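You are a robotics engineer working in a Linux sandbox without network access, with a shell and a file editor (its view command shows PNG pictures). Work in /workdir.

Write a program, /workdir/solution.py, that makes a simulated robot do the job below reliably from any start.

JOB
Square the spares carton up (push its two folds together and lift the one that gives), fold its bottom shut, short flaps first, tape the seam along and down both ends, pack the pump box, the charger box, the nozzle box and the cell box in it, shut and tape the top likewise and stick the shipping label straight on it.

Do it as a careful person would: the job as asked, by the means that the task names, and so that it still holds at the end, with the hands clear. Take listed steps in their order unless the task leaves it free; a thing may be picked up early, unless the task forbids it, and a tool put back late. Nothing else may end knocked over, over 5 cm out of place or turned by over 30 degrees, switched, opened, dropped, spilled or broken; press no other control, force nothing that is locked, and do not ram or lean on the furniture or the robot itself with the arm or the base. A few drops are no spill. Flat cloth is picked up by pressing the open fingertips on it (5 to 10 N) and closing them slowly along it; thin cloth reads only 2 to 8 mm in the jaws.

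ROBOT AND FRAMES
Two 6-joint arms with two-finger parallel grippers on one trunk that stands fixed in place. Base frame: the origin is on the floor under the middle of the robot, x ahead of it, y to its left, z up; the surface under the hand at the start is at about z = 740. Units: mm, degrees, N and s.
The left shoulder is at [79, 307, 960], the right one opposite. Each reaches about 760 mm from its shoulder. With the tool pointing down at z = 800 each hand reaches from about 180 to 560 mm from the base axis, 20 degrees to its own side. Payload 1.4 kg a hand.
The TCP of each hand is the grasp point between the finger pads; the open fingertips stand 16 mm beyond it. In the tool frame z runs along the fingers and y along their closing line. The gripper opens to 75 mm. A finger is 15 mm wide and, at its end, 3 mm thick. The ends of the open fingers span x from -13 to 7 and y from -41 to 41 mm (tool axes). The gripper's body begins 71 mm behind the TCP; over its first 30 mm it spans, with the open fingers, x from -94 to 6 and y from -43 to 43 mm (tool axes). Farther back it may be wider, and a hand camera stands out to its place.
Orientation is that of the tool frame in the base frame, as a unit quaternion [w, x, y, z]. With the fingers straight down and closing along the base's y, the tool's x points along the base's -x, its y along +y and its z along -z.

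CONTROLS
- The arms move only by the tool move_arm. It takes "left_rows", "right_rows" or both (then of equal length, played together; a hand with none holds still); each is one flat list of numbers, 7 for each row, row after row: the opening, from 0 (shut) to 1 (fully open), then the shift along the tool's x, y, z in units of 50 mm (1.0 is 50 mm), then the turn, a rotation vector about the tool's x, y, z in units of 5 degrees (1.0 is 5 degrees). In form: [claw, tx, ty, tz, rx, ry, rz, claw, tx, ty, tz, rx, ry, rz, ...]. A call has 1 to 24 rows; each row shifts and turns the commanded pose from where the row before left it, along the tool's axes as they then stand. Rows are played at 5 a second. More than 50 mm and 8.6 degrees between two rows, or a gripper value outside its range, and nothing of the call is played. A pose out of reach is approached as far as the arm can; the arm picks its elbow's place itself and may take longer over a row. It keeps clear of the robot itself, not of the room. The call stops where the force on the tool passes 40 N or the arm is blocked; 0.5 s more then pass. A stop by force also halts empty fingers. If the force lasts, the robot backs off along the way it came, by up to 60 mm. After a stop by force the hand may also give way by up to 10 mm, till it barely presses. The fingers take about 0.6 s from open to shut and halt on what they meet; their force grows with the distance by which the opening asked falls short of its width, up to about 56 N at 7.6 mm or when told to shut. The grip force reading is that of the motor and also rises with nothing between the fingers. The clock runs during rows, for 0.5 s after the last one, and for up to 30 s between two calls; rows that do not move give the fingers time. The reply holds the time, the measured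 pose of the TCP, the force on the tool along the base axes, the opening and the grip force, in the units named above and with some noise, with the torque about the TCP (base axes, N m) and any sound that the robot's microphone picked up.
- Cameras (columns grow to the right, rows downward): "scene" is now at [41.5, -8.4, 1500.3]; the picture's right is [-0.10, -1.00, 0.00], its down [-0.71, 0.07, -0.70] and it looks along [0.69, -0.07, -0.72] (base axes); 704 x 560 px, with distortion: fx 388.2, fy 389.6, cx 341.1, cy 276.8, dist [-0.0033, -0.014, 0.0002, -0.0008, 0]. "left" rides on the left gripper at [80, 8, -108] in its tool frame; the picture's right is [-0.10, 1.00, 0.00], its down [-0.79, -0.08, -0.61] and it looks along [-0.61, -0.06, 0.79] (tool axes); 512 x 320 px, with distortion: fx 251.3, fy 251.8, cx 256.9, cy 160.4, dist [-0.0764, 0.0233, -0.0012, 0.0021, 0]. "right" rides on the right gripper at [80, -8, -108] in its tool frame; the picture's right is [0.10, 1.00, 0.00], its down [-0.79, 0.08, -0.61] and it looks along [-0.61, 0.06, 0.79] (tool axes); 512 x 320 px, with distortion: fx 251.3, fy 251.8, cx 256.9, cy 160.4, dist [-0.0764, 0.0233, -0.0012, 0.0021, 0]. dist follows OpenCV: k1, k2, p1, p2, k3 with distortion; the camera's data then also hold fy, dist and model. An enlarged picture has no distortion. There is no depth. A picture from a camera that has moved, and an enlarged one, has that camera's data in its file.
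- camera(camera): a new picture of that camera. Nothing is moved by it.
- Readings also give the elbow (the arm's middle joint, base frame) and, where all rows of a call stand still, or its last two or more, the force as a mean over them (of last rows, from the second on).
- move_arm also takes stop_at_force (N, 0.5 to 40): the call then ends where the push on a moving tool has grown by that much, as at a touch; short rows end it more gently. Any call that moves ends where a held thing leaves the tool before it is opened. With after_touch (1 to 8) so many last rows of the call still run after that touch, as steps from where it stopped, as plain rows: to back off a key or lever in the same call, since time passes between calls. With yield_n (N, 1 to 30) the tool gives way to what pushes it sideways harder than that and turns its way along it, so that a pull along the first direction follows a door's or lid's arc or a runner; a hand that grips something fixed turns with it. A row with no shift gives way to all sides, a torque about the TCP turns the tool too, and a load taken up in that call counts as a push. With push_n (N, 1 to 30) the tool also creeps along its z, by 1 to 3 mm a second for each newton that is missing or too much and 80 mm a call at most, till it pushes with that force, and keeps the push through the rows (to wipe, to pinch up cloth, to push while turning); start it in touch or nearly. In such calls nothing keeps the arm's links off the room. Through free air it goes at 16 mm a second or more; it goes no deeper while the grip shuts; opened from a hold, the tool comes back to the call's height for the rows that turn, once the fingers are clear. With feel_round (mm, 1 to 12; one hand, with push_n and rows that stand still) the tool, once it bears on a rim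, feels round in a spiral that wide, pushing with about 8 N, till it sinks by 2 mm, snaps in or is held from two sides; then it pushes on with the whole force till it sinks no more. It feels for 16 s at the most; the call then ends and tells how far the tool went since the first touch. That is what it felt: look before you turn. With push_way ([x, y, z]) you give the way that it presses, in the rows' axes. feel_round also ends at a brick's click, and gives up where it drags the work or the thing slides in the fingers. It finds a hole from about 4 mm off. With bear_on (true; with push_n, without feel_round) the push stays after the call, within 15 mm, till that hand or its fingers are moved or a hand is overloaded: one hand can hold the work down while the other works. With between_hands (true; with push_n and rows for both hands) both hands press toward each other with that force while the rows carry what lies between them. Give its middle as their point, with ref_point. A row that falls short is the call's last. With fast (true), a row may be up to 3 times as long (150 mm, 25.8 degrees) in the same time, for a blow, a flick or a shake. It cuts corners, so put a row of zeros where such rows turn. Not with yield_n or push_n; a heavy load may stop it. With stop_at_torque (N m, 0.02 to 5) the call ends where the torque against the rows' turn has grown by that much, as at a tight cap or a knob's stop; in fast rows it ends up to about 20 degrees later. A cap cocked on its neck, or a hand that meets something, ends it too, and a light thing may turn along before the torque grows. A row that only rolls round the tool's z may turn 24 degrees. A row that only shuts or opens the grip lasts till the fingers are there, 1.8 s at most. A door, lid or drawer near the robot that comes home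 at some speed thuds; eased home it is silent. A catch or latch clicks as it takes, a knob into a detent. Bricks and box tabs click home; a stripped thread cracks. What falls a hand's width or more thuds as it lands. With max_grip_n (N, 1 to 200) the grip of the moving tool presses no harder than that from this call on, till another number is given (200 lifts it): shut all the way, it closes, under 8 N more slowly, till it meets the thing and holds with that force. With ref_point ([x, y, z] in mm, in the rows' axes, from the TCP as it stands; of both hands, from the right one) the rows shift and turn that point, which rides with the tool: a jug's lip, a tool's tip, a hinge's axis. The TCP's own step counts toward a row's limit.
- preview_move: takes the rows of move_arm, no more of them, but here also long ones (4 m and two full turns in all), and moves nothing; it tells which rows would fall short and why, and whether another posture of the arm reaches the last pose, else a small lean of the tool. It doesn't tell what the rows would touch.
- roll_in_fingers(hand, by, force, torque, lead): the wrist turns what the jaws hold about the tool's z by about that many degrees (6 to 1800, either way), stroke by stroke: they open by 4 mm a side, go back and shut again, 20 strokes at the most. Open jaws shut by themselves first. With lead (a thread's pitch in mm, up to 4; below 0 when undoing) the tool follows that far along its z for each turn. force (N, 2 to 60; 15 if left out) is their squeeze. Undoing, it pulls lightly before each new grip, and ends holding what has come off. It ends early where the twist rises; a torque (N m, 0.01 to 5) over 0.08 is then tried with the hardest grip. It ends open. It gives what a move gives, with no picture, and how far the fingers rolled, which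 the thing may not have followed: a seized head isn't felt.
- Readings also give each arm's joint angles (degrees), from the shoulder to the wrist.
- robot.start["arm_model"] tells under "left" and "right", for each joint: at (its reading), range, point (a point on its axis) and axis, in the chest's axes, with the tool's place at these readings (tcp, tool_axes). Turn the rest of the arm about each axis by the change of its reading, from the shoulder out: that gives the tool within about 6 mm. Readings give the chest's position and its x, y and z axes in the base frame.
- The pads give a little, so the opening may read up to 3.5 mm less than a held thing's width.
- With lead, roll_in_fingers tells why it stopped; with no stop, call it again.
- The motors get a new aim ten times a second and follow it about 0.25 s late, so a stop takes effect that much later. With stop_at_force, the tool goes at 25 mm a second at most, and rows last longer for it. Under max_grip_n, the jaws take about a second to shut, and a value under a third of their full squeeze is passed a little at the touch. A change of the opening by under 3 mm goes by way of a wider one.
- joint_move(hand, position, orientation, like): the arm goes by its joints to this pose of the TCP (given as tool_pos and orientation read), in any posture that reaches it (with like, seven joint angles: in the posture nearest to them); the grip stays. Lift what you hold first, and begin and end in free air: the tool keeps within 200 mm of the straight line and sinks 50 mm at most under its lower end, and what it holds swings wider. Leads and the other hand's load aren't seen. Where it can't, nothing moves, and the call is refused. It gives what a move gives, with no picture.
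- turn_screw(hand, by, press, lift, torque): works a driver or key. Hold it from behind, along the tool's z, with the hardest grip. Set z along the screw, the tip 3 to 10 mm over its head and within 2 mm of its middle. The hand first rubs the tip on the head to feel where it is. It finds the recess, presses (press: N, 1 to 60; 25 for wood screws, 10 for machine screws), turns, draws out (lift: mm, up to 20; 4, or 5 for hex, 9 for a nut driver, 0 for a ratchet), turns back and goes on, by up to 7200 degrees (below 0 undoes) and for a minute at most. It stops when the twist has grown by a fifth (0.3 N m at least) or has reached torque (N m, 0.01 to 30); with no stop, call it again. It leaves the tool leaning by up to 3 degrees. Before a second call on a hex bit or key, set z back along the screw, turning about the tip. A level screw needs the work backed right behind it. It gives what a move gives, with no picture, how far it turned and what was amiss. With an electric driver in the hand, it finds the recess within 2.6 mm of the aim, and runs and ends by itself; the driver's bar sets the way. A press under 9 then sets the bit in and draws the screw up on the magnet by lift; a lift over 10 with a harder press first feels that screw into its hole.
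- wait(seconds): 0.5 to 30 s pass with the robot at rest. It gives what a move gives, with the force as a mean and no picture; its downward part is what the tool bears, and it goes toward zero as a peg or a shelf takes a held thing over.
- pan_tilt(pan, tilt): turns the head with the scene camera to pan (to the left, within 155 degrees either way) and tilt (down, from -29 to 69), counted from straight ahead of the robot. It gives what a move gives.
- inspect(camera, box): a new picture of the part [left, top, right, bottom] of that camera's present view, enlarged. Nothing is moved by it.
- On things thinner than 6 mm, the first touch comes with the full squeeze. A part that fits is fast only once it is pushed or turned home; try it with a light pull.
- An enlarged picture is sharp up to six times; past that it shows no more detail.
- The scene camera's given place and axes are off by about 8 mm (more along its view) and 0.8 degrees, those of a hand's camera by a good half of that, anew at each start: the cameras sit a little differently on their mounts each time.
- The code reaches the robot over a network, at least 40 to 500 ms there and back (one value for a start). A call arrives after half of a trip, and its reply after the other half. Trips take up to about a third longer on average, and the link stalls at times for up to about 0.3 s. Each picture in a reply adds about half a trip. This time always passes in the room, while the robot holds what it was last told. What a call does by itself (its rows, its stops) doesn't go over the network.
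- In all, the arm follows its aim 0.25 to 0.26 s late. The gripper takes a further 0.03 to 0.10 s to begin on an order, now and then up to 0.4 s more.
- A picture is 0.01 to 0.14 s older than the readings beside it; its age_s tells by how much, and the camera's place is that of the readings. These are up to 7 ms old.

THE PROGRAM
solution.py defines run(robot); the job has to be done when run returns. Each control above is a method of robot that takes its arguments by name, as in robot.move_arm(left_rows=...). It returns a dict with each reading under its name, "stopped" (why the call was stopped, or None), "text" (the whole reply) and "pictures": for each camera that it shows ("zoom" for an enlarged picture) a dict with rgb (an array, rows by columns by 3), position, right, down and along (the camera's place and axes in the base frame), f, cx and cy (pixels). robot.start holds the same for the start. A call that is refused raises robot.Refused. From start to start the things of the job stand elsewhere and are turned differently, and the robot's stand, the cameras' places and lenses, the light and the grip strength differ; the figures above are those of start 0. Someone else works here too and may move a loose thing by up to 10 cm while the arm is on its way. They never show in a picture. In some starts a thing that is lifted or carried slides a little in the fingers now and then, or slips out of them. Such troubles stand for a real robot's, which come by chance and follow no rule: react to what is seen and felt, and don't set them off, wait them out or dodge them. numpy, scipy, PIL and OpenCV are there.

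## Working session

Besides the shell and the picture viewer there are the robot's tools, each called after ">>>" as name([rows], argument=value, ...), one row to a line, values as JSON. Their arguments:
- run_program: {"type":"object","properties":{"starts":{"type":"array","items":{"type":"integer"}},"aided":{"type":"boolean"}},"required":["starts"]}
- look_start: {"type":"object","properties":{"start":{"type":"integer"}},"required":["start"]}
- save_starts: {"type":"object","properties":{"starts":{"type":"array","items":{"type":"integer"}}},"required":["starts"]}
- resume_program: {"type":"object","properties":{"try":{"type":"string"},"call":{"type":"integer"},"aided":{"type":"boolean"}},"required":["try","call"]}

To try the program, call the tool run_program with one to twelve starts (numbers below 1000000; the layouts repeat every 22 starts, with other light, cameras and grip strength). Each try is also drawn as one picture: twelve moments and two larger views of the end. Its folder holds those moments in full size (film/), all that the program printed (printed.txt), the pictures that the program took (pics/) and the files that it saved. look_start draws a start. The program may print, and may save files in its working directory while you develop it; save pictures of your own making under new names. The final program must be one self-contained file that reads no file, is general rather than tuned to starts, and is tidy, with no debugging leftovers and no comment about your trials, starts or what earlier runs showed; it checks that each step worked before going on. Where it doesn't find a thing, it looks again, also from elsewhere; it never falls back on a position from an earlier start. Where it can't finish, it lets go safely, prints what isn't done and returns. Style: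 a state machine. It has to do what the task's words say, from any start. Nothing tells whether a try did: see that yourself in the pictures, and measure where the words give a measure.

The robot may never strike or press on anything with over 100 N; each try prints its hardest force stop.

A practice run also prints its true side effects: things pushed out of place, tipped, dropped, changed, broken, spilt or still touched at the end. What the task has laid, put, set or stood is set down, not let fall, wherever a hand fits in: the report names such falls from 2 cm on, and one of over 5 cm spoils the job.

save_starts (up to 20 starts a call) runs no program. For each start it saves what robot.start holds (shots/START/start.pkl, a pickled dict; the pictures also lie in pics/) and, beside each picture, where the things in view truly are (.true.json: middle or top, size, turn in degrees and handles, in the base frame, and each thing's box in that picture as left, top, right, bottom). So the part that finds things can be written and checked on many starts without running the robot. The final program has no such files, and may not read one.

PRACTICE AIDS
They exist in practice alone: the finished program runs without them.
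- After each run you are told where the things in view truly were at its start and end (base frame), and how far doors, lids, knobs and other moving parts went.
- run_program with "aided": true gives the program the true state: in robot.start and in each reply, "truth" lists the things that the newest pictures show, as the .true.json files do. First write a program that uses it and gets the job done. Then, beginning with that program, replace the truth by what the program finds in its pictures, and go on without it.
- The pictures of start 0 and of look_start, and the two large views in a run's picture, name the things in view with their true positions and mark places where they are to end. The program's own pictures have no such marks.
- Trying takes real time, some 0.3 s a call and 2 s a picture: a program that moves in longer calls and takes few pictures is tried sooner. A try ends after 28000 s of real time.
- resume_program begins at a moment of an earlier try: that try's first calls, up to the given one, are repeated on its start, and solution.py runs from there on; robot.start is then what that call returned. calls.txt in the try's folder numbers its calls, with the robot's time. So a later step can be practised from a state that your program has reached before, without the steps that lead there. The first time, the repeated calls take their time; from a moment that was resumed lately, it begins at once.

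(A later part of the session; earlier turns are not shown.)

```bash
cd /workdir; sed -n 1,547p src/6_job.py
```

```text
# ---------------------------------------------------------------------------------------------- the job

PARKED = vec(-75, -25, 140, 0, 90, 0)  # both arms stand aside like this, out of the head camera's way
TABLE = Block(vec(600, 0, TABLE_Z - 40), EYE, vec(430, 1200, 40))
ROOMY = 6.0  # a plan that costs more than this is not tried
CARRY_YAW, TAPING_YAW = 2.0, 33.0  # how the carton is turned for lifting it, and for taping it
MOST_VISITS = 25
STEPS = ("square the carton up", "fold the bottom shut", "tape the bottom", "pack the boxes", "fold the top shut",
         "tape the top", "stick the label on")
AFTER_TROUBLE = {"pop_open": "square", "raise_walls": "square", "overbend": "square", "tape": "put_gun_down"}
Held = namedtuple("Held", "name grip origin")

# Where each box is set down: how far across the carton, and on what height. The first two are then pushed to
# the walls, where the hand itself is too wide to set them.
LANES = {"pump": (10, 0), "charger": (-22, 0), "nozzle": (5, -2), "cell": (5, 26)}
WRIST_LANE = -26.0  # the hand leans so that the wrist keeps to this lane, with its motor short of the far flap
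LABEL_ASIDE = 43.0  # from the seam
PINCH = 17.0  # how much of the label lies between the fingers

# The roller's way over the carton: its place along the seam and above the top, the gun's forward tilt,
# and the roller's push along the seam and upward.
IN_SIGHT = [(-160, 80, 10, 0, 0)]
AT_THE_START = [(-160, -50, -25, 0, 0)]
UP_THE_END = [(-132, up, -25, 5.2, 0) for up in (-50, -50, -28, -7)]
ON_TO_THE_TOP = [(-140, -6, -25, 0, 0), (-140, 21, -22, 0, 0), (-108, 23, -8, 0, 0), (-108, 11, 0, 0, -5),
                 (-108, 11, 0, 0, -7.5), (-80, 11, 0, 0, -7.5), (-50, 11, 0, 0, -7.5)]
ALONG_THE_TOP = [(-15, 11, 0, 0, -7.5), (20, 11, 5, 0, -7.5), (55, 11, 15, 0, -7.5), (85, 11, 29, 0, -7.5),
                 (105, 11, 41, 0, -7)]
OVER_THE_END = [(110, 17, 45, 0, 0), (143, 15, 50, 0, 0), (144, -13, 53, 0, 0)]
DOWN_THE_END = [(132, up, 53, -5.2, 0) for up in (-13, -13, -32, -50)]
CUTTING = [(133, -50, 45, -4, 0), (135, -50, 35, -3, 0), (138, -50, 25, -2, 0)]
OFF_THE_END = [(150, -44, 30, 0, 0), (170, 0, 30, 0, 0), (160, 60, 20, 0, 0)]


class Roller:
    """Takes the gun's roller over a carton, and learns on the way where that really is."""

    def __init__(self, body, carton, grip=TAPING_GRIP):
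        self.body, self.arm, self.carton, self.grip = body, body.right, carton, grip
        self.shift = np.zeros(3)  # from where the carton is seen to where it is felt, in its own axes
        self.aim_off = np.zeros(3)  # what makes up for the arm's sag and friction

    def path(self, stations):
        """The arm's joints for some stations, without and with the push."""
        arm, carton, free, pressing = self.arm, self.carton, [], []
        for along, up, tilt, *push in stations:
            axes = taping_axes(carton.along, tilt)
            roller = carton.top + carton.axes @ (vec(0, along, up) + self.shift + self.aim_off)
            free.append(arm.joints(*self.grip.tool_pose(roller - axes @ ROLLER, axes)))
            pressing.append(free[-1] + arm.give(free[-1], roller, carton.axes @ vec(0, *push)))
        return np.array(free), np.array(pressing)

    def go(self, stations):
        """Goes through stations; tells whether tape was heard being laid."""
        self.body.sounds, touches = "", 0
        for station in stations:
            free, pressing = self.path([station])
            self.body.move({self.arm: self.arm.bearing(free) + pressing - free}, pace=8.0, settle=1)
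            centre, axes = self.grip.thing_pose(*self.arm.pose())
            miss = (centre + axes @ ROLLER - self.carton.top) @ self.carton.axes - vec(0, *station[:2]) - self.shift
            pushing = np.sign(vec(0, *station[3:]))
            touches += pushing.any()
            if miss @ pushing < 18:  # else it has run over an edge
                self.shift += (0.8 if touches < 3 else 0.25) * miss * np.abs(pushing)
            self.aim_off -= 0.5 * miss.clip(-12, 12) * (pushing == 0)
            self.trace(station)
            if np.abs(miss * (pushing == 0)).max() > 28:
                raise Trouble("the gun is held up")
        return "rip" in self.body.sounds

    def trace(self, station):
        pass


class InTheWay(Trouble):
    """The gun or a box lies where the hands, given as balls, have to go."""

    def __init__(self, name, balls):
        super().__init__(f"the {name} is in the way")
        self.name, self.balls = name, balls


class Job:
    """The state machine: each state does one step and names the next."""

    def __init__(self, robot):
        self.body = Body(robot)
        self.left, self.right = self.body.arms
        self.eyes = Eyes(self.body)
        self.carton = self.gun_home = self.label = self.leaflet = self.table = self.spot = None
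        self.lying = {}  # the gun and the boxes, as long as they lie on the table
        self.lost = set()  # those of them that have to be looked for anew
        self.packed = {}
        self.held = {}  # for each hand that holds something
        self.rest = dict.fromkeys(self.body.arms, PARKED)
        self.to_do = list(STEPS)
        self.visits = Counter()

    def run(self):
        state = self.start
        while state:
            state = self.step(state)

    def step(self, state):
        """Runs one state. After trouble the hands come clear and the state looks and tries again."""
        name = state.__name__
        self.visits[name] += 1
        if self.visits[name] > MOST_VISITS:
            return self.give_up()
        try:
            if self.lying and state != self.survey:
                self.look_round()
                self.lay_leftovers()
            try:
                return state()
            except InTheWay as trouble:
                print(f"{name}: {trouble}")
                self.make_way(trouble.name, trouble.balls)
                return state
        except (Trouble, self.body.robot.Refused) as trouble:
            print(f"{name}: {trouble}")
            self.come_clear()
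            return getattr(self, AFTER_TROUBLE.get(name, name))

    def done(self, step):
        self.to_do = list(STEPS[STEPS.index(step) + 1:])

    def give_up(self):
        """Lays down what the hands hold and tells what is left undone."""
        for arm, held in list(self.held.items()):
            try:
                self.lay(arm, held.origin, check=False)
            except Trouble as trouble:
                print(f"the {held.name} is still in the {arm.name} hand: {trouble}")
        self.come_clear()
        print("Not done: " + "; ".join(self.to_do))

    def come_clear(self):
        """Takes the push off, draws the hands back and parks them; what has slipped from them counts as lost."""
        for arm, held in list(self.held.items()):
            if arm.width < held.grip.width - 6:
                self.forget(arm)
                self.lying[held.name] = held.origin
                self.lost.add(held.name)
        busy = [arm for arm in self.body.arms if np.abs(arm.told - self.rest[arm]).max() > 8]
        for arm in busy:
            self.body.reset(arm)
        for arm in busy:
            try:
                back = UP - arm.pose()[1][:, 2]
                self.body.move({arm: arm.bearing(arm.nudged(arm.read, back * 30))}, pace=10.0)
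                self.park(arm)
            except Trouble as trouble:
                print(f"the {arm.name} arm did not come clear: {trouble}")

    def lay_leftovers(self):
        """Lays down what a hand was carrying when trouble came."""
        if self.left in self.held:
            name, _, origin = self.held[self.left]
            self.ferry(name, lambda places: np.linalg.norm(places.centre - origin.centre, axis=-1) / 200)
        if self.right in self.held and self.held[self.right].name != "gun":
            self.lay(self.right, self.held[self.right].origin)
            self.park()
        if self.right in self.held and self.held[self.right].grip in CARRYING_GRIPS:
            self.move_gun(self.gun_rest())

    # ---- the room, and getting about in it

    def room(self, but=None):
        """Everything that stands about, apart from the carton and from the thing named."""
        beside = Block(vec(500, self.table[1, 1] + 325, TABLE_Z), EYE, vec(330, 300, 50))  # whatever lies next to the table
        blocks = [TABLE, beside] + leaflet_blocks(*self.leaflet) + [feeder_block(self.label)]
        return blocks + [block for name, thing in self.lying.items() if name != but for block in blocks_of(thing)]

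    def need_room(self, plans, limit=ROOMY, but=None):
        """Makes sure that plans are roomy enough to be tried."""
        gaps = {name: min(arm.clearance(plan.free, blocks_of(thing), opening=0).min() for arm, plan in plans.items())
                for name, thing in self.lying.items() if name != but}
        tightest = min(gaps, key=gaps.get, default=None)
        if tightest and gaps[tightest] < (4 if total_cost(plans) < limit else 12) and self.may_move(tightest):
            raise InTheWay(tightest, thinned(np.vstack([arm.balls(plan.free, 0)[0] for arm, plan in plans.items()])))
        if total_cost(plans) > limit:
            raise Trouble("no room for the hands")

    def may_move(self, name):
        return self.visits["moving the " + name] < 2 and not self.held

    def travel(self, arm, goal, but=None, pace=40.0):
        """Takes one arm to goal through free air."""
        other = self.body.other(arm)
        blocks = self.room(but) + self.carton.blocks()
        way = arm.route(goal, blocks, other.balls()[0])
        if way is None:
            raise Trouble(f"no way for the {arm.name} arm")
        self.body.move({arm: arm.bearing(way)}, pace=pace if arm.load is NO_LOAD else 25.0)

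    def approach(self, arm, goal):
        """Takes one arm close to the things, and makes sure that none has been moved meanwhile."""
        self.travel(arm, goal)
        for name in self.eyes.missing(self.lying | {"carton": self.carton}):
            raise Trouble(f"the {name} is no longer where it was")

    def look_round(self):
        for name in self.lost.union(self.eyes.missing(self.lying | {"carton": self.carton})):
            self.look_at(name)
            self.lost.discard(name)

    def look_at(self, name, loose=()):
        """Finds the carton, the gun or a box where it is now; loose names the flaps to be measured."""
        if name == "carton":
            standing = isinstance(self.carton, Carton)
            self.carton = self.eyes.carton(self.carton, loose) if standing else self.eyes.tube(self.carton)
            return self.carton
        if name == "gun":
            self.lying[name] = self.eyes.gun(self.lying.get(name))
        else:
            others = [self.carton] + [self.lying[key] for key in self.lying if key == "gun"]
            self.lying[name] = self.eyes.box(name, self.lying.get(name), others)
        return self.lying[name]

    def park(self, *arms):
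        """An empty hand goes aside; one that holds something goes back to where it lifted that."""
        for arm in arms or self.body.arms:
            if np.abs(arm.told - self.rest[arm]).max() > 8:
                self.travel(arm, self.rest[arm])

    def backed_off(self, arm, q, away, blocks, opening=None):
        """The roomiest posture a little way back from a touch."""
        back = -arm.pose(q)[1][:, 2]
        shifts = [unit(way) * far for way in (away, away + back, away + UP, away + back + UP, 3 * away + back)
                  for far in (18, 30, 45)]
        choices = np.array([move(q, shift) for move in (arm.shifted, arm.nudged) for shift in shifts])
        gained, bent = (arm.tip(choices) - arm.tip(q)) @ away, np.abs(choices - q).max(1)
        return choices[np.argmin(arm.cost(choices, choices, blocks, opening=opening) + 3 * np.exp(-gained / 6) + bent / 300)]

    def pair(self, what, left, right, left_choices=None, right_choices=None, swivel=(24, 24)):
        """Plans both hands' touches so that they keep clear of each other; whichever first is better."""
        jobs = {self.left: (left, left_choices, swivel[0]), self.right: (right, right_choices, swivel[1])}
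        best = None
        for first, second in (self.body.arms, self.body.arms[::-1]):
            touches, choices, turn_limit = jobs[first]
            plans = {first: first.plan(touches, choices, swivel=turn_limit)}
            others = [thinned(first.balls(q, touch.opening)[0]) for q, touch in zip(plans[first].free, touches)]
            touches, choices, turn_limit = jobs[second]
            plans[second] = second.plan(touches, choices, others, turn_limit)
            if best is None or total_cost(plans) < total_cost(best):
                best = plans
            if total_cost(best) < 1:
                break
        self.what = what
        return best

    def note(self, what, plans):
        pass

    def engage(self, plans, away=(), but=None):
        """Brings the hands to just short of their first touch, then on to it."""
        self.note(getattr(self, "what", ""), plans); self.what = ""
        self.need_room(plans, but=but)
        for arm, plan in plans.items():
            touch = plan.touches[0]
            arm.opening = arm.width = touch.opening
            way = away[arm] if arm in away else -touch.into
            self.approach(arm, self.backed_off(arm, plan.free[0], way, touch.blocks, touch.opening))
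        self.body.move({arm: plan.free[0] for arm, plan in plans.items()}, pace=8.0)

    def play(self, plans, what, steps=None, pace=8.0):
        """Makes the planned touches, or those of them that steps numbers, one after the other."""
        for k in steps or range(len(next(iter(plans.values())).free)):
            for arm, plan in plans.items():
                arm.opening = plan.touches[k].opening
            self.body.move({arm: plan.pressing[k] for arm, plan in plans.items()}, pace=pace)
            self.trace(what, k)

    def let_go(self, away):
        """Takes the push off and backs each hand off, in the direction given for it."""
        self.body.move({arm: arm.read for arm in away}, pace=10.0, settle=1)
        blocks = self.room() + self.carton.blocks()
        self.body.move({arm: self.backed_off(arm, arm.told, way, blocks) for arm, way in away.items()}, pace=10.0)

    def feel_table(self, postures):
        """Sets the fingertips on the table, lifts them a hair and tells how far off each arm's height is."""
        down = {}
        for arm, q in postures.items():
            place, axes = arm.pose(q)
            down[arm] = arm.shifted(q, UP * (TABLE_Z + 2 - (place + axes @ FINGERTIP)[2]))
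        self.body.move({arm: arm.shifted(q, UP * 10) for arm, q in down.items()}, pace=10.0, settle=0)
        self.body.move({arm: q + arm.give(q, arm.pose(q)[0], -UP * 2.5) for arm, q in down.items()}, pace=3.0)
        level = {arm: float(np.clip(arm.tip()[2] - TABLE_Z - 2, -6, 4)) for arm in down}
        self.trace("table", *level.values())
        self.body.move({arm: arm.shifted(q, UP * (level[arm] + 2)) for arm, q in down.items()}, pace=6.0)
        return {arm: offset + 2 for arm, offset in level.items()}

    # ---- the states

    def start(self):
        """Parks the hands, shut, where they hide nothing."""
        self.body.move({arm: arm.told for arm in self.body.arms}, settle=0)
        for arm in self.body.arms:
            self.body.reset(arm)
            arm.opening = 0.0
        self.body.move(dict.fromkeys(self.body.arms, PARKED), pace=40.0)
        return self.survey

    def survey(self):
        """Finds everything on the table; anew after each stage of the calibration."""
        self.leaflet, self.table = self.eyes.table()
        self.label = self.eyes.label(self.label)
        for name in ("carton", "gun", *BOX_SIZES):
            self.look_at(name)
        if not self.eyes.sightings:
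            return self.calibrate_in_air
        if not any(sighting[-1] for sighting in self.eyes.sightings):
            return self.calibrate_on_table
        return self.square

    def calibrate_in_air(self):
        """Shows each hand's fingertips to the camera in many postures."""
        chance = np.random.default_rng(self.visits["calibrate_in_air"])
        for arm in self.body.arms:
            low, high = vec(300, -220 + 200 * arm.side, 890), vec(600, 240 + 120 * arm.side, 1000)
            self.show(arm, self.postures_in_sight(arm, chance.uniform(low, high, (3000, 3)), 50), 14, False)
        if self.eyes.calibrate() < 18:
            raise Trouble("the camera and the arms do not agree")
        return self.survey

    def calibrate_on_table(self):
        """Shows the fingertips as they rest on the table, which ties the camera and the arms to its height."""
        chance, (near, far) = np.random.default_rng(self.visits["calibrate_on_table"]), self.table
        spots = np.column_stack([chance.uniform(near + 20, far - 20, (90000, 2)), np.full((90000, 2), (TABLE_Z, 0))])
        spots = spots[gaps_to_blocks(spots, self.room()[1:] + self.carton.blocks()) > 25, :3]
        for arm in self.body.arms:
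            self.show(arm, self.postures_in_sight(arm, spots, 16, 55), 4, True)
        self.eyes.calibrate()
        return self.survey

    def postures_in_sight(self, arm, tips, berth, steepest=0):
        """Roomy postures with the fingertips at some of these points, where the camera sees them from the side."""
        axes = arm.any_axes(arm.base + AHEAD)
        axes = axes[-axes[:, 2, 2] >= cos_sin(steepest)[1]]
        swing = np.degrees(np.arctan2(*(tips - arm.base).T[1::-1]))
        axes = yawed(swing) @ axes[np.random.default_rng(0).integers(len(axes), size=len(tips))]
        q, sight = arm.joints(tips - axes @ FINGERTIP, axes), unit(self.eyes.wide.place - tips)
        able = (arm.play_left(q) > 12) & (q[:, 3] > -35) & (np.abs((sight * axes[..., 2]).sum(1)) < 0.72)
        q, tips, sight = q[able][:2500], tips[able][:2500], sight[able][:2500]
        balls, need = arm.balls(q, 0.0)
        apart = np.linalg.norm(np.cross(balls[..., :3] - tips[:, None], sight[:, None]), axis=-1) - balls[..., 3]
        q = q[(apart[:, need > 0.6].min(1) > 24) & (arm.clearance(q, [TABLE]) > 14)]
        return q[arm.berth(q, self.room()[1:] + self.carton.blocks(), self.body.other(arm).balls()[0]) > berth]

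    def show(self, arm, postures, count, on_table):
        """Gathers count sightings of the fingertips, in postures as unlike each other as may be."""
        picks = [0][:len(postures)]
        while len(picks) < min(2 * count, len(postures)):
            picks.append(cdist(postures * JOINT_TRAVEL, postures[picks] * JOINT_TRAVEL).min(1).argmax())
        first, spare, seen = list(postures[picks[:count]]), list(postures[picks[count:]]), 0
        while seen < count and first + spare:
            q = first.pop(cdist([arm.read], first).argmin()) if first else spare.pop(0)
            if on_table:
                self.approach(arm, arm.shifted(q, UP * 40))
                seen += self.sink(arm, q) and self.eyes.sight(arm, True)
                self.body.move({arm: arm.shifted(q, UP * 40)})
            else:
                self.travel(arm, q)
                seen += self.eyes.sight(arm)
        self.park(arm)

    def sink(self, arm, q):
        """Lowers the fingertips from above q until they sink no further; tells whether that happened."""
        height = math.inf
        for depth in range(0, 31, 7):
            self.body.move({arm: arm.shifted(q, -UP * depth)}, pace=6.0)
            if height - arm.tip()[2] < 2:
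                return True
            height = arm.tip()[2]
        return False

    def work_spot(self, but=None):
        """Where the carton is to stand: short of the leaflet, between the boxes (but one) and the gun."""
        x = np.clip(420, self.leaflet[0] - 235, self.leaflet[0] - 195)
        for y in range(-150, -330, -10):
            ring = Carton(x, y, TAPING_YAW, True).blocks()
            corners = np.vstack([box_corners(self.lying[name]) for name in BOX_SIZES if name != but])
            if gaps_to_blocks(np.column_stack([corners, 0 * corners[:, 0]]), ring).min() > 25 \
                    and y + 100 < corners[:, 1].min():
                break
        return vec(x, y)

    def pop_open(self):
        """Pushes the two folds together and lifts the right one until the creases give."""
        tube = self.carton
        inward = {self.left: -tube.along, self.right: tube.along}
        room = self.room()[1:] + [TABLE._replace(centre=TABLE.centre - UP * 2)]
        tries = self.visits["squeezing"]
        slants = {self.left: (22, 28, 33), self.right: [(33, 37, 29)[tries % 3]]}

        def touches(angle, squeeze, aside):
            fold = tube.foot + tube.along * (HALF_LENGTH - 1) + tube.ahead * aside - UP
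            lifted = tube.bent(angle).on_wall(-1, 168)[0] + tube.ahead * aside + UP * 1
            line = unit(fold - lifted)
            hold = -tube.along * squeeze * (line @ tube.along) - UP * np.clip(squeeze * 0.6 - 1, 0, 9)
            return {self.left: Touch(fold, -tube.along, hold, room, how=ANYHOW),
                    self.right: Touch(lifted, tube.along, line * squeeze, room, how=ANYHOW)}

        def plan_at(aside):
            plans = {}
            for arm, way in inward.items():
                leans = itertools.product(slants[arm], range(-10, 46, 5), (1, -1))
                choices = [tool_axes(turn(tube.along, -forward) @ (way * math.tan(math.radians(lean)) - UP),
                                     tube.along * sign) for lean, forward, sign in leans]
                first = touches(0, 22, aside)[arm]
                run_up = first._replace(point=first.point - way * 24)
                plans[arm] = arm.plan([run_up, first, touches(60, 3, aside)[arm]], np.array(choices), swivel=0)
            return total_cost(plans) + abs(aside) / 100, aside, plans

        _, aside, plans = min(map(plan_at, (0, -18, 18, -36, 36)), key=lambda option: option[0])
        self.note("pop", plans)
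        self.need_room(plans, 2 * ROOMY)

        def posture(angle, squeeze):
            return {arm: arm.touching(touch._replace(point=touch.point + UP * level[arm]), arm.pose(plans[arm].free[0])[1])[1]
                    for arm, touch in touches(angle, squeeze, aside).items()}

        level = dict.fromkeys(plans, 0.0)
        beside = {arm: arm.shifted(q, -inward[arm] * 24) for arm, q in posture(0.0, 0.0).items()}
        for arm, q in beside.items():
            arm.opening = 0.0
            self.approach(arm, arm.shifted(q, UP * 40))
        level = self.feel_table(beside)
        self.visits["squeezing"] += 1
        self.body.move(posture(0.0, 0.0), pace=5.0, settle=0)
        for squeeze in (3.0, 6.0, 9.0, 12.0):
            self.body.move(posture(0.0, squeeze), pace=8.0, jolts=0)
            self.trace("pop", 0, squeeze)
            if self.body.span() < 2 * (HALF_LENGTH + HALF_WIDTH) - 30:
                raise Trouble("a finger has slipped off its fold")
        hardest = min(27.0, 21.0 + 2 * tries)
        lift = [posture(angle, np.interp(angle, (12, 30), (hardest, 12))) for angle in range(0, 31, 6)]
        self.body.move({arm: [step[arm] for step in lift] for arm in plans}, pace=16.0, jolts=0)
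        for angle, squeeze in ((36, 11.0), (42, 10.0), (48, 9.0), (54, 8.0), (60, 3.0)):
            felt = self.right.push(self.right.tip()) @ unit(self.left.tip() - self.right.tip())
            self.trace("pop", angle - 6, felt)
            if felt < 0.6 * squeeze:
                break
            self.body.move(posture(angle, squeeze), pace=10.0, jolts=0)
        self.body.move(posture(min(60, angle + 9), 3.0), pace=12.0)
        self.trace("pop", angle)
        self.body.wait(4)
        self.body.move(posture(20, 0.0), pace=10.0)
        self.carton = tube.bent(20)
        self.body.move({arm: arm.shifted(arm.told, UP * 25 - inward[arm] * 35) for arm in plans}, pace=10.0)
        self.park()
        return self.square

    def stop_at_foot(self, tubes, aside):
        """The touches of the left fingertip as a stop at the foot of the walls, while they pass through tubes."""
        touches = []
        for tube in tubes:
            steep = np.interp(tube.angle, (40, 60), (0, 1))
            foot = tube.foot + tube.along * (HALF_LENGTH + 1) + tube.ahead * aside + UP * 2 + tube.slope() * 9 * steep
            touches.append(Touch(foot, -tube.along, -tube.along * 2 - UP * 2.5 * (1 - steep), self.room() + tube.blocks()))
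        return touches

    def raise_walls(self):
        """The edge of the right fingers pushes the top fold toward the left finger, till the walls lean over that.

        Where the boxes leave the left hand too little room, it shoves the carton away from them meanwhile.
        """
        tube, room = self.carton, self.room()
        angles = np.linspace(tube.angle - 4, 112, 9)
        pushes = [turn(tube.ahead, max(-23, 8 - 0.42 * angle)) @ tube.along for angle in angles]

        def plan(shove, aside):
            tubes = [tube.bent(angle, np.interp(angle, (45, 100), (0, shove))) for angle in angles]
            options = []
            for forward in (0, 15, 30, 45):
                downs = [turn(push, -forward) @ np.cross(push, tube.ahead) for push in pushes]
                edge = []
                for bent, push, down in zip(tubes, pushes, downs):
                    fold = bent.on_wall(-1, 2 * HALF_WIDTH + CARD / 2)[0] + tube.ahead * aside
                    tip = fold + down * np.clip(fold[2] - TABLE_Z - 12, 8, 28) - push * 6
                    edge.append(Touch(tip, np.zeros(3), push * (2.5 if bent.angle < 60 else 1.8), room, how=ANYHOW))
                choices = [tool_axes(down, np.cross(down, push))[None] for push, down in zip(pushes, downs)]
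                options.append((self.right.plan(edge, choices).cost + forward / 200, edge, choices))
            _, edge, choices = min(options, key=lambda option: option[0])
            return self.pair("raise", self.stop_at_foot(tubes, aside), edge, None, choices), tubes

        plans, tubes = roomiest(plan, itertools.product((30, 70, 110), (0, -34, 34)))
        self.engage(plans, {self.right: UP * 0.5 - tube.along})
        self.play(plans, "raise")
        self.body.wait(6)
        back = [self.right.shifted(q, tubes[-1].foot - bent.foot) for q, bent in zip(plans[self.right].free, tubes)
                if bent.angle > 70][::-1]
        self.body.move({self.left: [plans[self.left].free[-1]] * len(back), self.right: back}, pace=8.0)
        self.carton = tubes[-1].bent(60)
        self.let_go({self.left: tube.along, self.right: UP * 0.5 - tube.along})
        self.park()
        return self.square

    def square(self):
        """Chooses the next step by how far the carton stands open."""
        tube = self.look_at("carton")
        if tube.angle > 85 or tube.shut:
            return self.stand
        return self.pop_open if tube.angle < 7 else self.raise_walls if tube.angle < 45 else self.overbend

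    def overbend(self):
        """The right fingers straddle the top fold and bend the walls so far past square that they spring back to it.

        Once the walls lean over, pressing down bends them on, and the left finger is no longer needed as a stop.
        """
        tube, room = self.carton, self.room()
        angles = [tube.angle, *np.linspace(tube.angle, 103, 5), 114, 125, 135, 135, 122, 108, 94]
        downs = [0, *np.linspace(0.5, 4, 5), 4, 4, 4, 7, 2, 1, 0]
        pushes = [0, 1.5, 2, 2, 2, 1.5, 1, 1, 1, 2, 0, 0, 0]

        def plan(shove, aside):
            shoves = np.interp(range(len(angles)), (1, 5), (0, shove))
            tubes, fork, choices = [tube.bent(*numbers) for numbers in zip(angles, shoves)], [], []
            for bent, down, push in zip(tubes, downs, pushes):
                on_wall = bent.on_wall(-1, 2 * HALF_WIDTH - 29)[0] + tube.ahead * aside
                on_top = bent.foot + bent.slope() * 2 * HALF_WIDTH - tube.along * (HALF_LENGTH - 29) + UP * CARD / 2
                across = on_top + tube.ahead * aside - on_wall
                into = unit(np.cross(across, tube.ahead))
                fork.append(Touch(on_wall + across / 2, into, tube.along * push - UP * down, room + bent.blocks(),
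                                  np.linalg.norm(across) + (0 if fork else 16), how=ANYHOW))
                choices.append(np.array([tool_axes(turn(across, forward) @ into, across * sign)
                                         for forward in range(-60, 61, 10) for sign in (1, -1)]))
            stop = self.stop_at_foot(tubes[:6] + tubes[5:6] * 7, aside)
            return self.pair("square", stop, fork, None, choices, (24, 11)), tubes

        to_the_spot = np.clip(tube.foot[1] - self.work_spot()[1], -60, 0)
        plans, tubes = roomiest(plan, itertools.product(to_the_spot + vec(0, 30, 60, 90), (0, -30, 30)))
        self.engage(plans)
        self.play(plans, "square", range(6))
        self.carton = tubes[5]
        del plans[self.left]
        self.let_go({self.left: tube.along})
        self.park(self.left)
        self.play(plans, "square", range(6, 10))
        self.body.wait(6)
        self.play(plans, "square", range(10, 13))
        self.carton = tubes[-1]
        self.let_go({self.right: UP - tube.along})
        self.park()
        return self.square
```

```bash
cd /workdir; cat src/3_things.py src/4_body.py
```

```text
# ---------------------------------------------------------------------------------------------- the things

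HALF_LENGTH, HALF_WIDTH, HALF_HEIGHT = 121.75, 86.75, 50.75  # the carton, to the middle of its card
CARD = 3.5
FLAP = 86.0
SHORT_HINGE = 47.0
SIDES = {"left": (0, 1), "right": (0, -1), "far": (1, 0), "near": (-1, 0)}  # outward, across and along
SHORT_FLAPS, LONG_FLAPS = ("left", "right"), ("far", "near")


def sheet(start, end, reach):
    """The four corners of a sheet that reaches out from the edge start-end."""
    return np.array([start, end, end + reach, start + reach])


def sheet_block(corners):
    first, second = corners[1] - corners[0], corners[3] - corners[0]
    axes = np.column_stack([unit(first), unit(second), unit(np.cross(first, second))])
    return Block(corners.mean(0), axes, vec(np.linalg.norm(first), np.linalg.norm(second), CARD) / 2)


class Tube:
    """The carton as it lies on one long wall, from flat (angle 0) to square (angle 90); its far end may be shut."""

    def __init__(self, x, y, yaw, angle, shut=False):
        self.foot = vec(x, y, TABLE_Z + CARD / 2)  # the middle of the wall that lies on the table
        self.yaw, self.angle, self.shut = yaw, angle, shut
        self.ahead, self.along = yawed(yaw)[:, 0], yawed(yaw)[:, 1]

    def bent(self, angle, shove=0.0):
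        """The same at another angle, and shoved to the right."""
        return Tube(*(self.foot - self.along * shove)[:2], self.yaw, angle)

    def slope(self):
        c, s = cos_sin(self.angle)
        return UP * s - self.along * c

    def on_wall(self, side, up):
        """A point on the outside of the left (1) or right (-1) wall, and the direction into that wall."""
        into = side * np.cross(self.ahead, self.slope())
        return self.foot + self.along * side * HALF_LENGTH + self.slope() * up - into * CARD / 2, into

    def sheets(self):
        low = [self.foot + self.along * side * HALF_LENGTH for side in (1, -1)]
        high = [corner + self.slope() * 2 * HALF_WIDTH + UP * max(0, CARD - self.angle / 4) for corner in low]
        walls = ((low[0], low[1], HALF_HEIGHT), (high[0], high[1], HALF_HEIGHT),
                 (low[0], high[0], SHORT_HINGE), (low[1], high[1], SHORT_HINGE))
        return [sheet(a - self.ahead * (hinge + FLAP), b - self.ahead * (hinge + FLAP),
                      self.ahead * (2 * hinge + FLAP * (2 - self.shut))) for a, b, hinge in walls]

    def blocks(self):
        return [sheet_block(corners) for corners in self.sheets()]

    def middle(self):
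        return self.foot + self.slope() * HALF_WIDTH


class Carton:
    """The squared carton standing on its lower flaps (stilts) or on its shut bottom.

    flaps holds how far each upper flap is folded inward; yaw 0 puts the seam along the base's y, and skew
    is how far the end walls are out of square.
    """

    def __init__(self, x, y, yaw, stilts, flaps=None, skew=0.0):
        self.yaw, self.stilts, self.skew = yaw, stilts, skew
        self.centre = vec(x, y, TABLE_Z + HALF_HEIGHT + (FLAP if stilts else CARD / 2))
        self.axes = yawed(yaw)
        self.across, self.along = yawed(yaw + skew)[:, 0], self.axes[:, 1]
        self.flaps = dict.fromkeys(SIDES, 0.0) | (flaps or {})
        self.top = self.centre + UP * (HALF_HEIGHT + CARD / 2)

    def folded(self, **flaps):
        return Carton(*self.centre[:2], self.yaw, self.stilts, self.flaps | flaps, self.skew)

    def moved(self, x, y, yaw):
        return Carton(x, y, yaw, self.stilts, self.flaps, self.skew)

    def middle(self):
        return self.centre

    def seam_patches(self):
        """Patches along the seam and down the left end, which the tape has to cover."""
        ends = [self.top + self.along * along for along in np.linspace(-112, 112, 5)]
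        corner = self.top + self.along * (HALF_LENGTH + CARD / 2)
        return [sheet(a - self.across * 9, a + self.across * 9, b - a)
                for a, b in (*zip(ends, ends[1:]), (corner - UP * 8, corner - UP * 36))]

    def hinge(self, side):
        """The middle of a flap's hinge, the outward direction there, and half the hinge."""
        across, along = SIDES[side]
        middle = self.centre + self.across * across * HALF_WIDTH + self.along * along * HALF_LENGTH
        if side in SHORT_FLAPS:
            out = vec(-self.across[1], self.across[0], 0) * along
            return middle + UP * SHORT_HINGE, out, self.across * (HALF_WIDTH - CARD)
        return middle + UP * HALF_HEIGHT, self.axes[:, 0] * across, self.along * (HALF_LENGTH - CARD / 2)

    def on_flap(self, side, up, aside=0.0):
        """A point on the outside of a flap, and the direction into the flap."""
        middle, out, half = self.hinge(side)
        c, s = cos_sin(self.flaps[side])
        into = -out * c - UP * s
        return middle + (UP * c - out * s) * up + unit(half) * aside - into * CARD / 2, into

    def flap_sheet(self, side):
        middle, out, half = self.hinge(side)
        c, s = cos_sin(self.flaps[side])
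        return sheet(middle - half, middle + half, (UP * c - out * s) * FLAP)

    def wall_sheet(self, side):
        middle = self.hinge(side)[0]
        half = self.across * HALF_WIDTH if side in SHORT_FLAPS else self.along * HALF_LENGTH
        return sheet(middle - half, middle + half, UP * (TABLE_Z - middle[2]))

    def sheets(self):
        return [self.flap_sheet(side) for side in SIDES] + [self.wall_sheet(side) for side in SIDES]

    def blocks(self):
        return [sheet_block(corners) for corners in self.sheets()]


ROLLER, ROLL = vec(141, -50, 0), vec(31, 8, 0)  # in the gun's own frame
ROLLER_RADIUS = 12.5
GUN_BALLS = np.vstack([string_of_balls(ROLLER - UP * 14, ROLLER + UP * 14, 3, 13), [[112, -32, 0, 22]],
                       [[*(ROLL + yawed(a) @ AHEAD * 27), 29] for a in range(0, 360, 45)],
                       string_of_balls((-15, -17, 0), (-140, -17, 0), 6, 16)])


class Gun:
    """The tape gun as it lies on the table; its own x runs from the handle to the roller."""

    def __init__(self, x, y, yaw):
        self.centre, self.yaw, self.axes = vec(x, y, TABLE_Z + 29), yaw, yawed(yaw)

    def blocks(self):
        parts = ((ROLL, (54, 54, 29)), ((120, -38, 0), (34, 25, 29)), ((-78, -17, 0), (76, 13, 17)))
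        return [Block(self.centre + self.axes @ middle, self.axes, vec(*half)) for middle, half in parts]


class Grip:
    """Where the tool sits on a thing, in the thing's own frame; the thing's x leans the fingers, its y is pinched."""

    def __init__(self, place, lean, side, width, load):
        c, s = cos_sin(lean)
        self.place, self.axes, self.width = place, tool_axes(AHEAD * s - UP * c, LEFT * side), width
        self.load = Load(placed(load.balls, -place @ self.axes, self.axes.T), load.weight,
                         (load.middle - place) @ self.axes, width)

    def tool_pose(self, centre, axes):
        return centre + axes @ self.place, axes @ self.axes

    def thing_pose(self, place, axes):
        axes = axes @ self.axes.T
        return place - axes @ self.place, axes

    def as_found(self, tool_pose, thing_pose):
        grip, (centre, axes) = copy.copy(self), thing_pose
        grip.place, grip.axes = (tool_pose[0] - centre) @ axes, axes.T @ tool_pose[1]
        return grip


GUN_LOAD = Load(GUN_BALLS, 4.8, vec(25, 0, -3))
TAPING_GRIP = Grip(vec(-55, -17, -6), 15, -1, 22, GUN_LOAD)  # with the hand's camera toward the roll
CARRYING_GRIPS = [Grip(vec(-70, -17, -6), lean, 1, 22, GUN_LOAD) for lean in (10, 22, 34)]


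def taping_axes(along, tilt):
    """The gun's axes as it rolls along a direction, roller down, its handle tilted forward by tilt."""
    c, s = cos_sin(tilt)
    x, y = -UP * c - along * s, UP * s - along * c
    return np.column_stack([x, y, np.cross(x, y)])


BOX_SIZES = {"pump": vec(105, 36, 34), "charger": vec(85, 46, 34), "nozzle": vec(70, 44, 28), "cell": vec(60, 36, 22)}
LABEL_SIZE = vec(114, 76)
LABEL_Z = 815.0


def box_block(name, x, y, yaw, floor=TABLE_Z):
    return Block(vec(x, y, floor + BOX_SIZES[name][2] / 2), yawed(yaw), BOX_SIZES[name] / 2)


def box_balls(box):
    """Balls that fill a box, or a box at each of many places."""
    length, width, height = box.half
    radius = min(width, height)
    reach = AHEAD * (length - radius)
    return placed(np.vstack([string_of_balls(LEFT * y - reach, LEFT * y + reach, 4, radius)
                             for y in (width - radius, radius - width)]), box.centre, box.axes)


def some_of(places, index):
    return places._replace(centre=places.centre[index], axes=places.axes[index])


def box_grip(half, lean, side, depth):
    """A grip across the middle of a box of that half size, with the fingertips depth below its top."""
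    c, s = cos_sin(lean)
    place = UP * (half[2] - depth) - (AHEAD * s - UP * c) * FINGERTIP[2]
    load = Load(box_balls(Block(np.zeros(3), EYE, half)), half.prod() * 8e-5, np.zeros(3))
    return Grip(place, lean, side, 2 * half[1], load)


def leaning_grips(box):
    return [box_grip(box.half, lean, side, 18) for lean in range(-45, 46, 15) for side in (1, -1)]


def blocks_of(thing):
    return [thing] if isinstance(thing, Block) else thing.blocks()


def box_corners(block):
    return block.centre + np.array(list(itertools.product((-1, 1), repeat=3))) * block.half @ block.axes.T


def over_table(xs, ys, height):
    """The corners of a space over the table."""
    return np.array(list(itertools.product(xs, ys, (TABLE_Z, TABLE_Z + height))))


def leaflet_blocks(x, y, yaw):
    """The leaflet's easel, from the middle of its foot."""
    leaning = yawed(yaw) @ turn(LEFT, 20)
    return [Block(vec(x, y, TABLE_Z) + leaning @ vec(40, 0, 141), leaning, vec(40, 210, 141))]


def feeder_block(label):
    return Block(label.centre + label.axes @ vec(26, 0, -38), label.axes, vec(59, 60, 37))


def label_block(x, y, yaw, height=LABEL_Z):
    return Block(vec(x, y, height), yawed(yaw), vec(*LABEL_SIZE / 2, 0))


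def gun_tape_parts(centre, axes):
    """The corners of the roll, of the tape between it and the roller, of the roller, and of the roller's black end."""
    ribbon = np.array([(77.8, 34.9, 0), (130.2, -56.2, 0)])
    parts = [np.vstack([part - UP * 24, part + UP * 24]) for part in (ROLL + CIRCLE * 54, ribbon, ROLLER + CIRCLE * 13)]
    return [centre + part @ axes.T for part in parts + [ROLLER + CIRCLE * ROLLER_RADIUS + UP * 26]]


def gun_red_parts(centre, axes):
    """The corners of the roll's hub and of the handle."""
    hub = ROLL + CIRCLE * 35.7 + UP * 27
    handle = np.vstack([vec(x, -17, 0) + CIRCLE[:, (2, 0, 1)] * (0, 13.4, 18.8) for x in (-154, -30)])
    return [centre + part @ axes.T for part in (hub, handle)]


# ---------------------------------------------------------------------------------------------- moving

class Body:
    """Sends joint paths to the robot and keeps its readings."""

    def __init__(self, robot):
        self.robot = robot
        self.left, self.right = self.arms = Arm("left"), Arm("right")
        self.sounds = ""
        self.take(robot.start)
        for arm in self.arms:
            arm.told = arm.read

    def other(self, arm):
        return self.right if arm is self.left else self.left

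    def span(self):
        """How far the two hands' fingertips are apart."""
        return np.linalg.norm(self.left.tip() - self.right.tip())

    def take(self, reply):
        for arm in self.arms:
            if arm.name + "_joint angles" in reply:
                arm.read = np.delete(np.array(reply[arm.name + "_joint angles"], float), 2)
                arm.width = reply[arm.name + "_grip_width"]
        self.sounds += str(reply.get("heard") or "")
        return reply

    def wait(self, seconds):
        self.take(self.robot.wait(seconds=seconds))

    def reset(self, arm):
        """Tells the arm to stand where it is, so that the commanded pose is known again."""
        q = np.clip(arm.read, JOINT_LOW + 1, JOINT_HIGH - 1)
        place, axes = Arm(arm.name).pose(q)
        x, y, z, w = Rotation.from_matrix(axes).as_quat().tolist()
        try:
            self.take(self.robot.joint_move(hand=arm.name, position=place.tolist(), orientation=[w, x, y, z],
                                            like=np.insert(q, 2, 0).tolist()))
        except self.robot.Refused:
            return
        arm.told = q

    @staticmethod
    def rows(arm, joints, opening):
        """move_arm's rows that take the arm's commanded pose through these joint angles."""
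        places, axes = Arm(arm.name).pose(np.vstack([arm.told, joints]))
        shifts = np.einsum("ni,nij->nj", np.diff(places, axis=0), axes[:-1]) / 50
        swings = rotation_vector(np.swapaxes(axes[:-1], 1, 2) @ axes[1:]) / 5
        return np.column_stack([np.full(len(shifts), opening / FULL_OPENING), shifts, swings])

    @staticmethod
    def spread(starts, paths, pace):
        """Cuts paths of equally many legs into rows of about pace mm."""
        rows = {arm: [] for arm in paths}
        for k in range(len(next(iter(paths.values())))):
            legs = {arm: (path[k - 1] if k else starts[arm], path[k]) for arm, path in paths.items()}
            count = 1
            for arm, (a, b) in legs.items():
                places, axes = arm.pose(np.linspace(a, b, 9))
                shift = np.linalg.norm(np.diff(places, axis=0), axis=1).max()
                swing = np.linalg.norm(rotation_vector(np.swapaxes(axes[:-1], 1, 2) @ axes[1:]), axis=1).max()
                count = max(count, math.ceil(8 * max(shift / pace, swing / min(8.0, pace / 3))))
            for arm, (a, b) in legs.items():
                rows[arm].extend(np.linspace(a, b, count + 1)[1:])
        return {arm: np.array(joints) for arm, joints in rows.items()}

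    def move(self, paths, pace=15.0, settle=2, jolts=1, **options):
        """Plays joint paths, one for each arm named, together; then stands still for settle rows.

        It goes on after as many stops by force as jolts says.
        """
        paths = {arm: np.clip(np.reshape(path, (-1, 6)), JOINT_LOW + 0.3, JOINT_HIGH - 0.3)
                 for arm, path in paths.items()}
        left_over = self.spread({arm: arm.told for arm in paths}, paths, pace)
        left_over = {arm: np.vstack([joints] + [joints[-1]] * settle) for arm, joints in left_over.items()}
        while len(next(iter(left_over.values()))):
            rows = {arm.name + "_rows": self.rows(arm, joints[:24], arm.opening).ravel().tolist()
                    for arm, joints in left_over.items()}
            reply = self.take(self.robot.move_arm(**rows, **options))
            for arm, joints in left_over.items():
                arm.told = arm.read if reply["stopped"] else joints[:24][-1]
            if any(arm.width < arm.load.width - 6 for arm in self.arms):
                raise Trouble("what a hand held has slipped from it")
            if reply["stopped"]:
                jolts -= "left the tool" not in reply["stopped"]
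                if jolts < 0:
                    raise Trouble(reply["stopped"])
                row = int(reply["stopped"].split("row")[1].split()[0].strip(":,"))
                rest = {arm: joints[min(row, len(joints) - 1):] for arm, joints in left_over.items()}
                left_over = self.spread({arm: arm.told for arm in paths}, rest, pace + 1)
            elif "out of reach" in reply["text"]:
                for arm in paths:
                    self.reset(arm)
                raise Trouble("a pose was out of reach")
            else:
                left_over = {arm: joints[24:] for arm, joints in left_over.items()}

    def grip(self, arm, opening, force=200):
        """Opens or shuts one hand where it stands."""
        arm.opening = opening
        self.move({arm: arm.told}, settle=6 if force < 200 else 4, max_grip_n=force)

    def trim(self, arm, q, rounds=2):
        """Goes to q in free air and takes out the sag of the joints; tells how far off it had to aim."""
        self.move({arm: arm.bearing(q)})
        for _ in range(rounds):
            miss = arm.pose(q)[0] - arm.pose()[0]
            if np.linalg.norm(miss) < 1.5:
                break
            self.move({arm: arm.shifted(arm.told, miss.clip(-12, 12))})
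        return arm.pose(arm.told)[0] - arm.pose(arm.bearing(q))[0]
```

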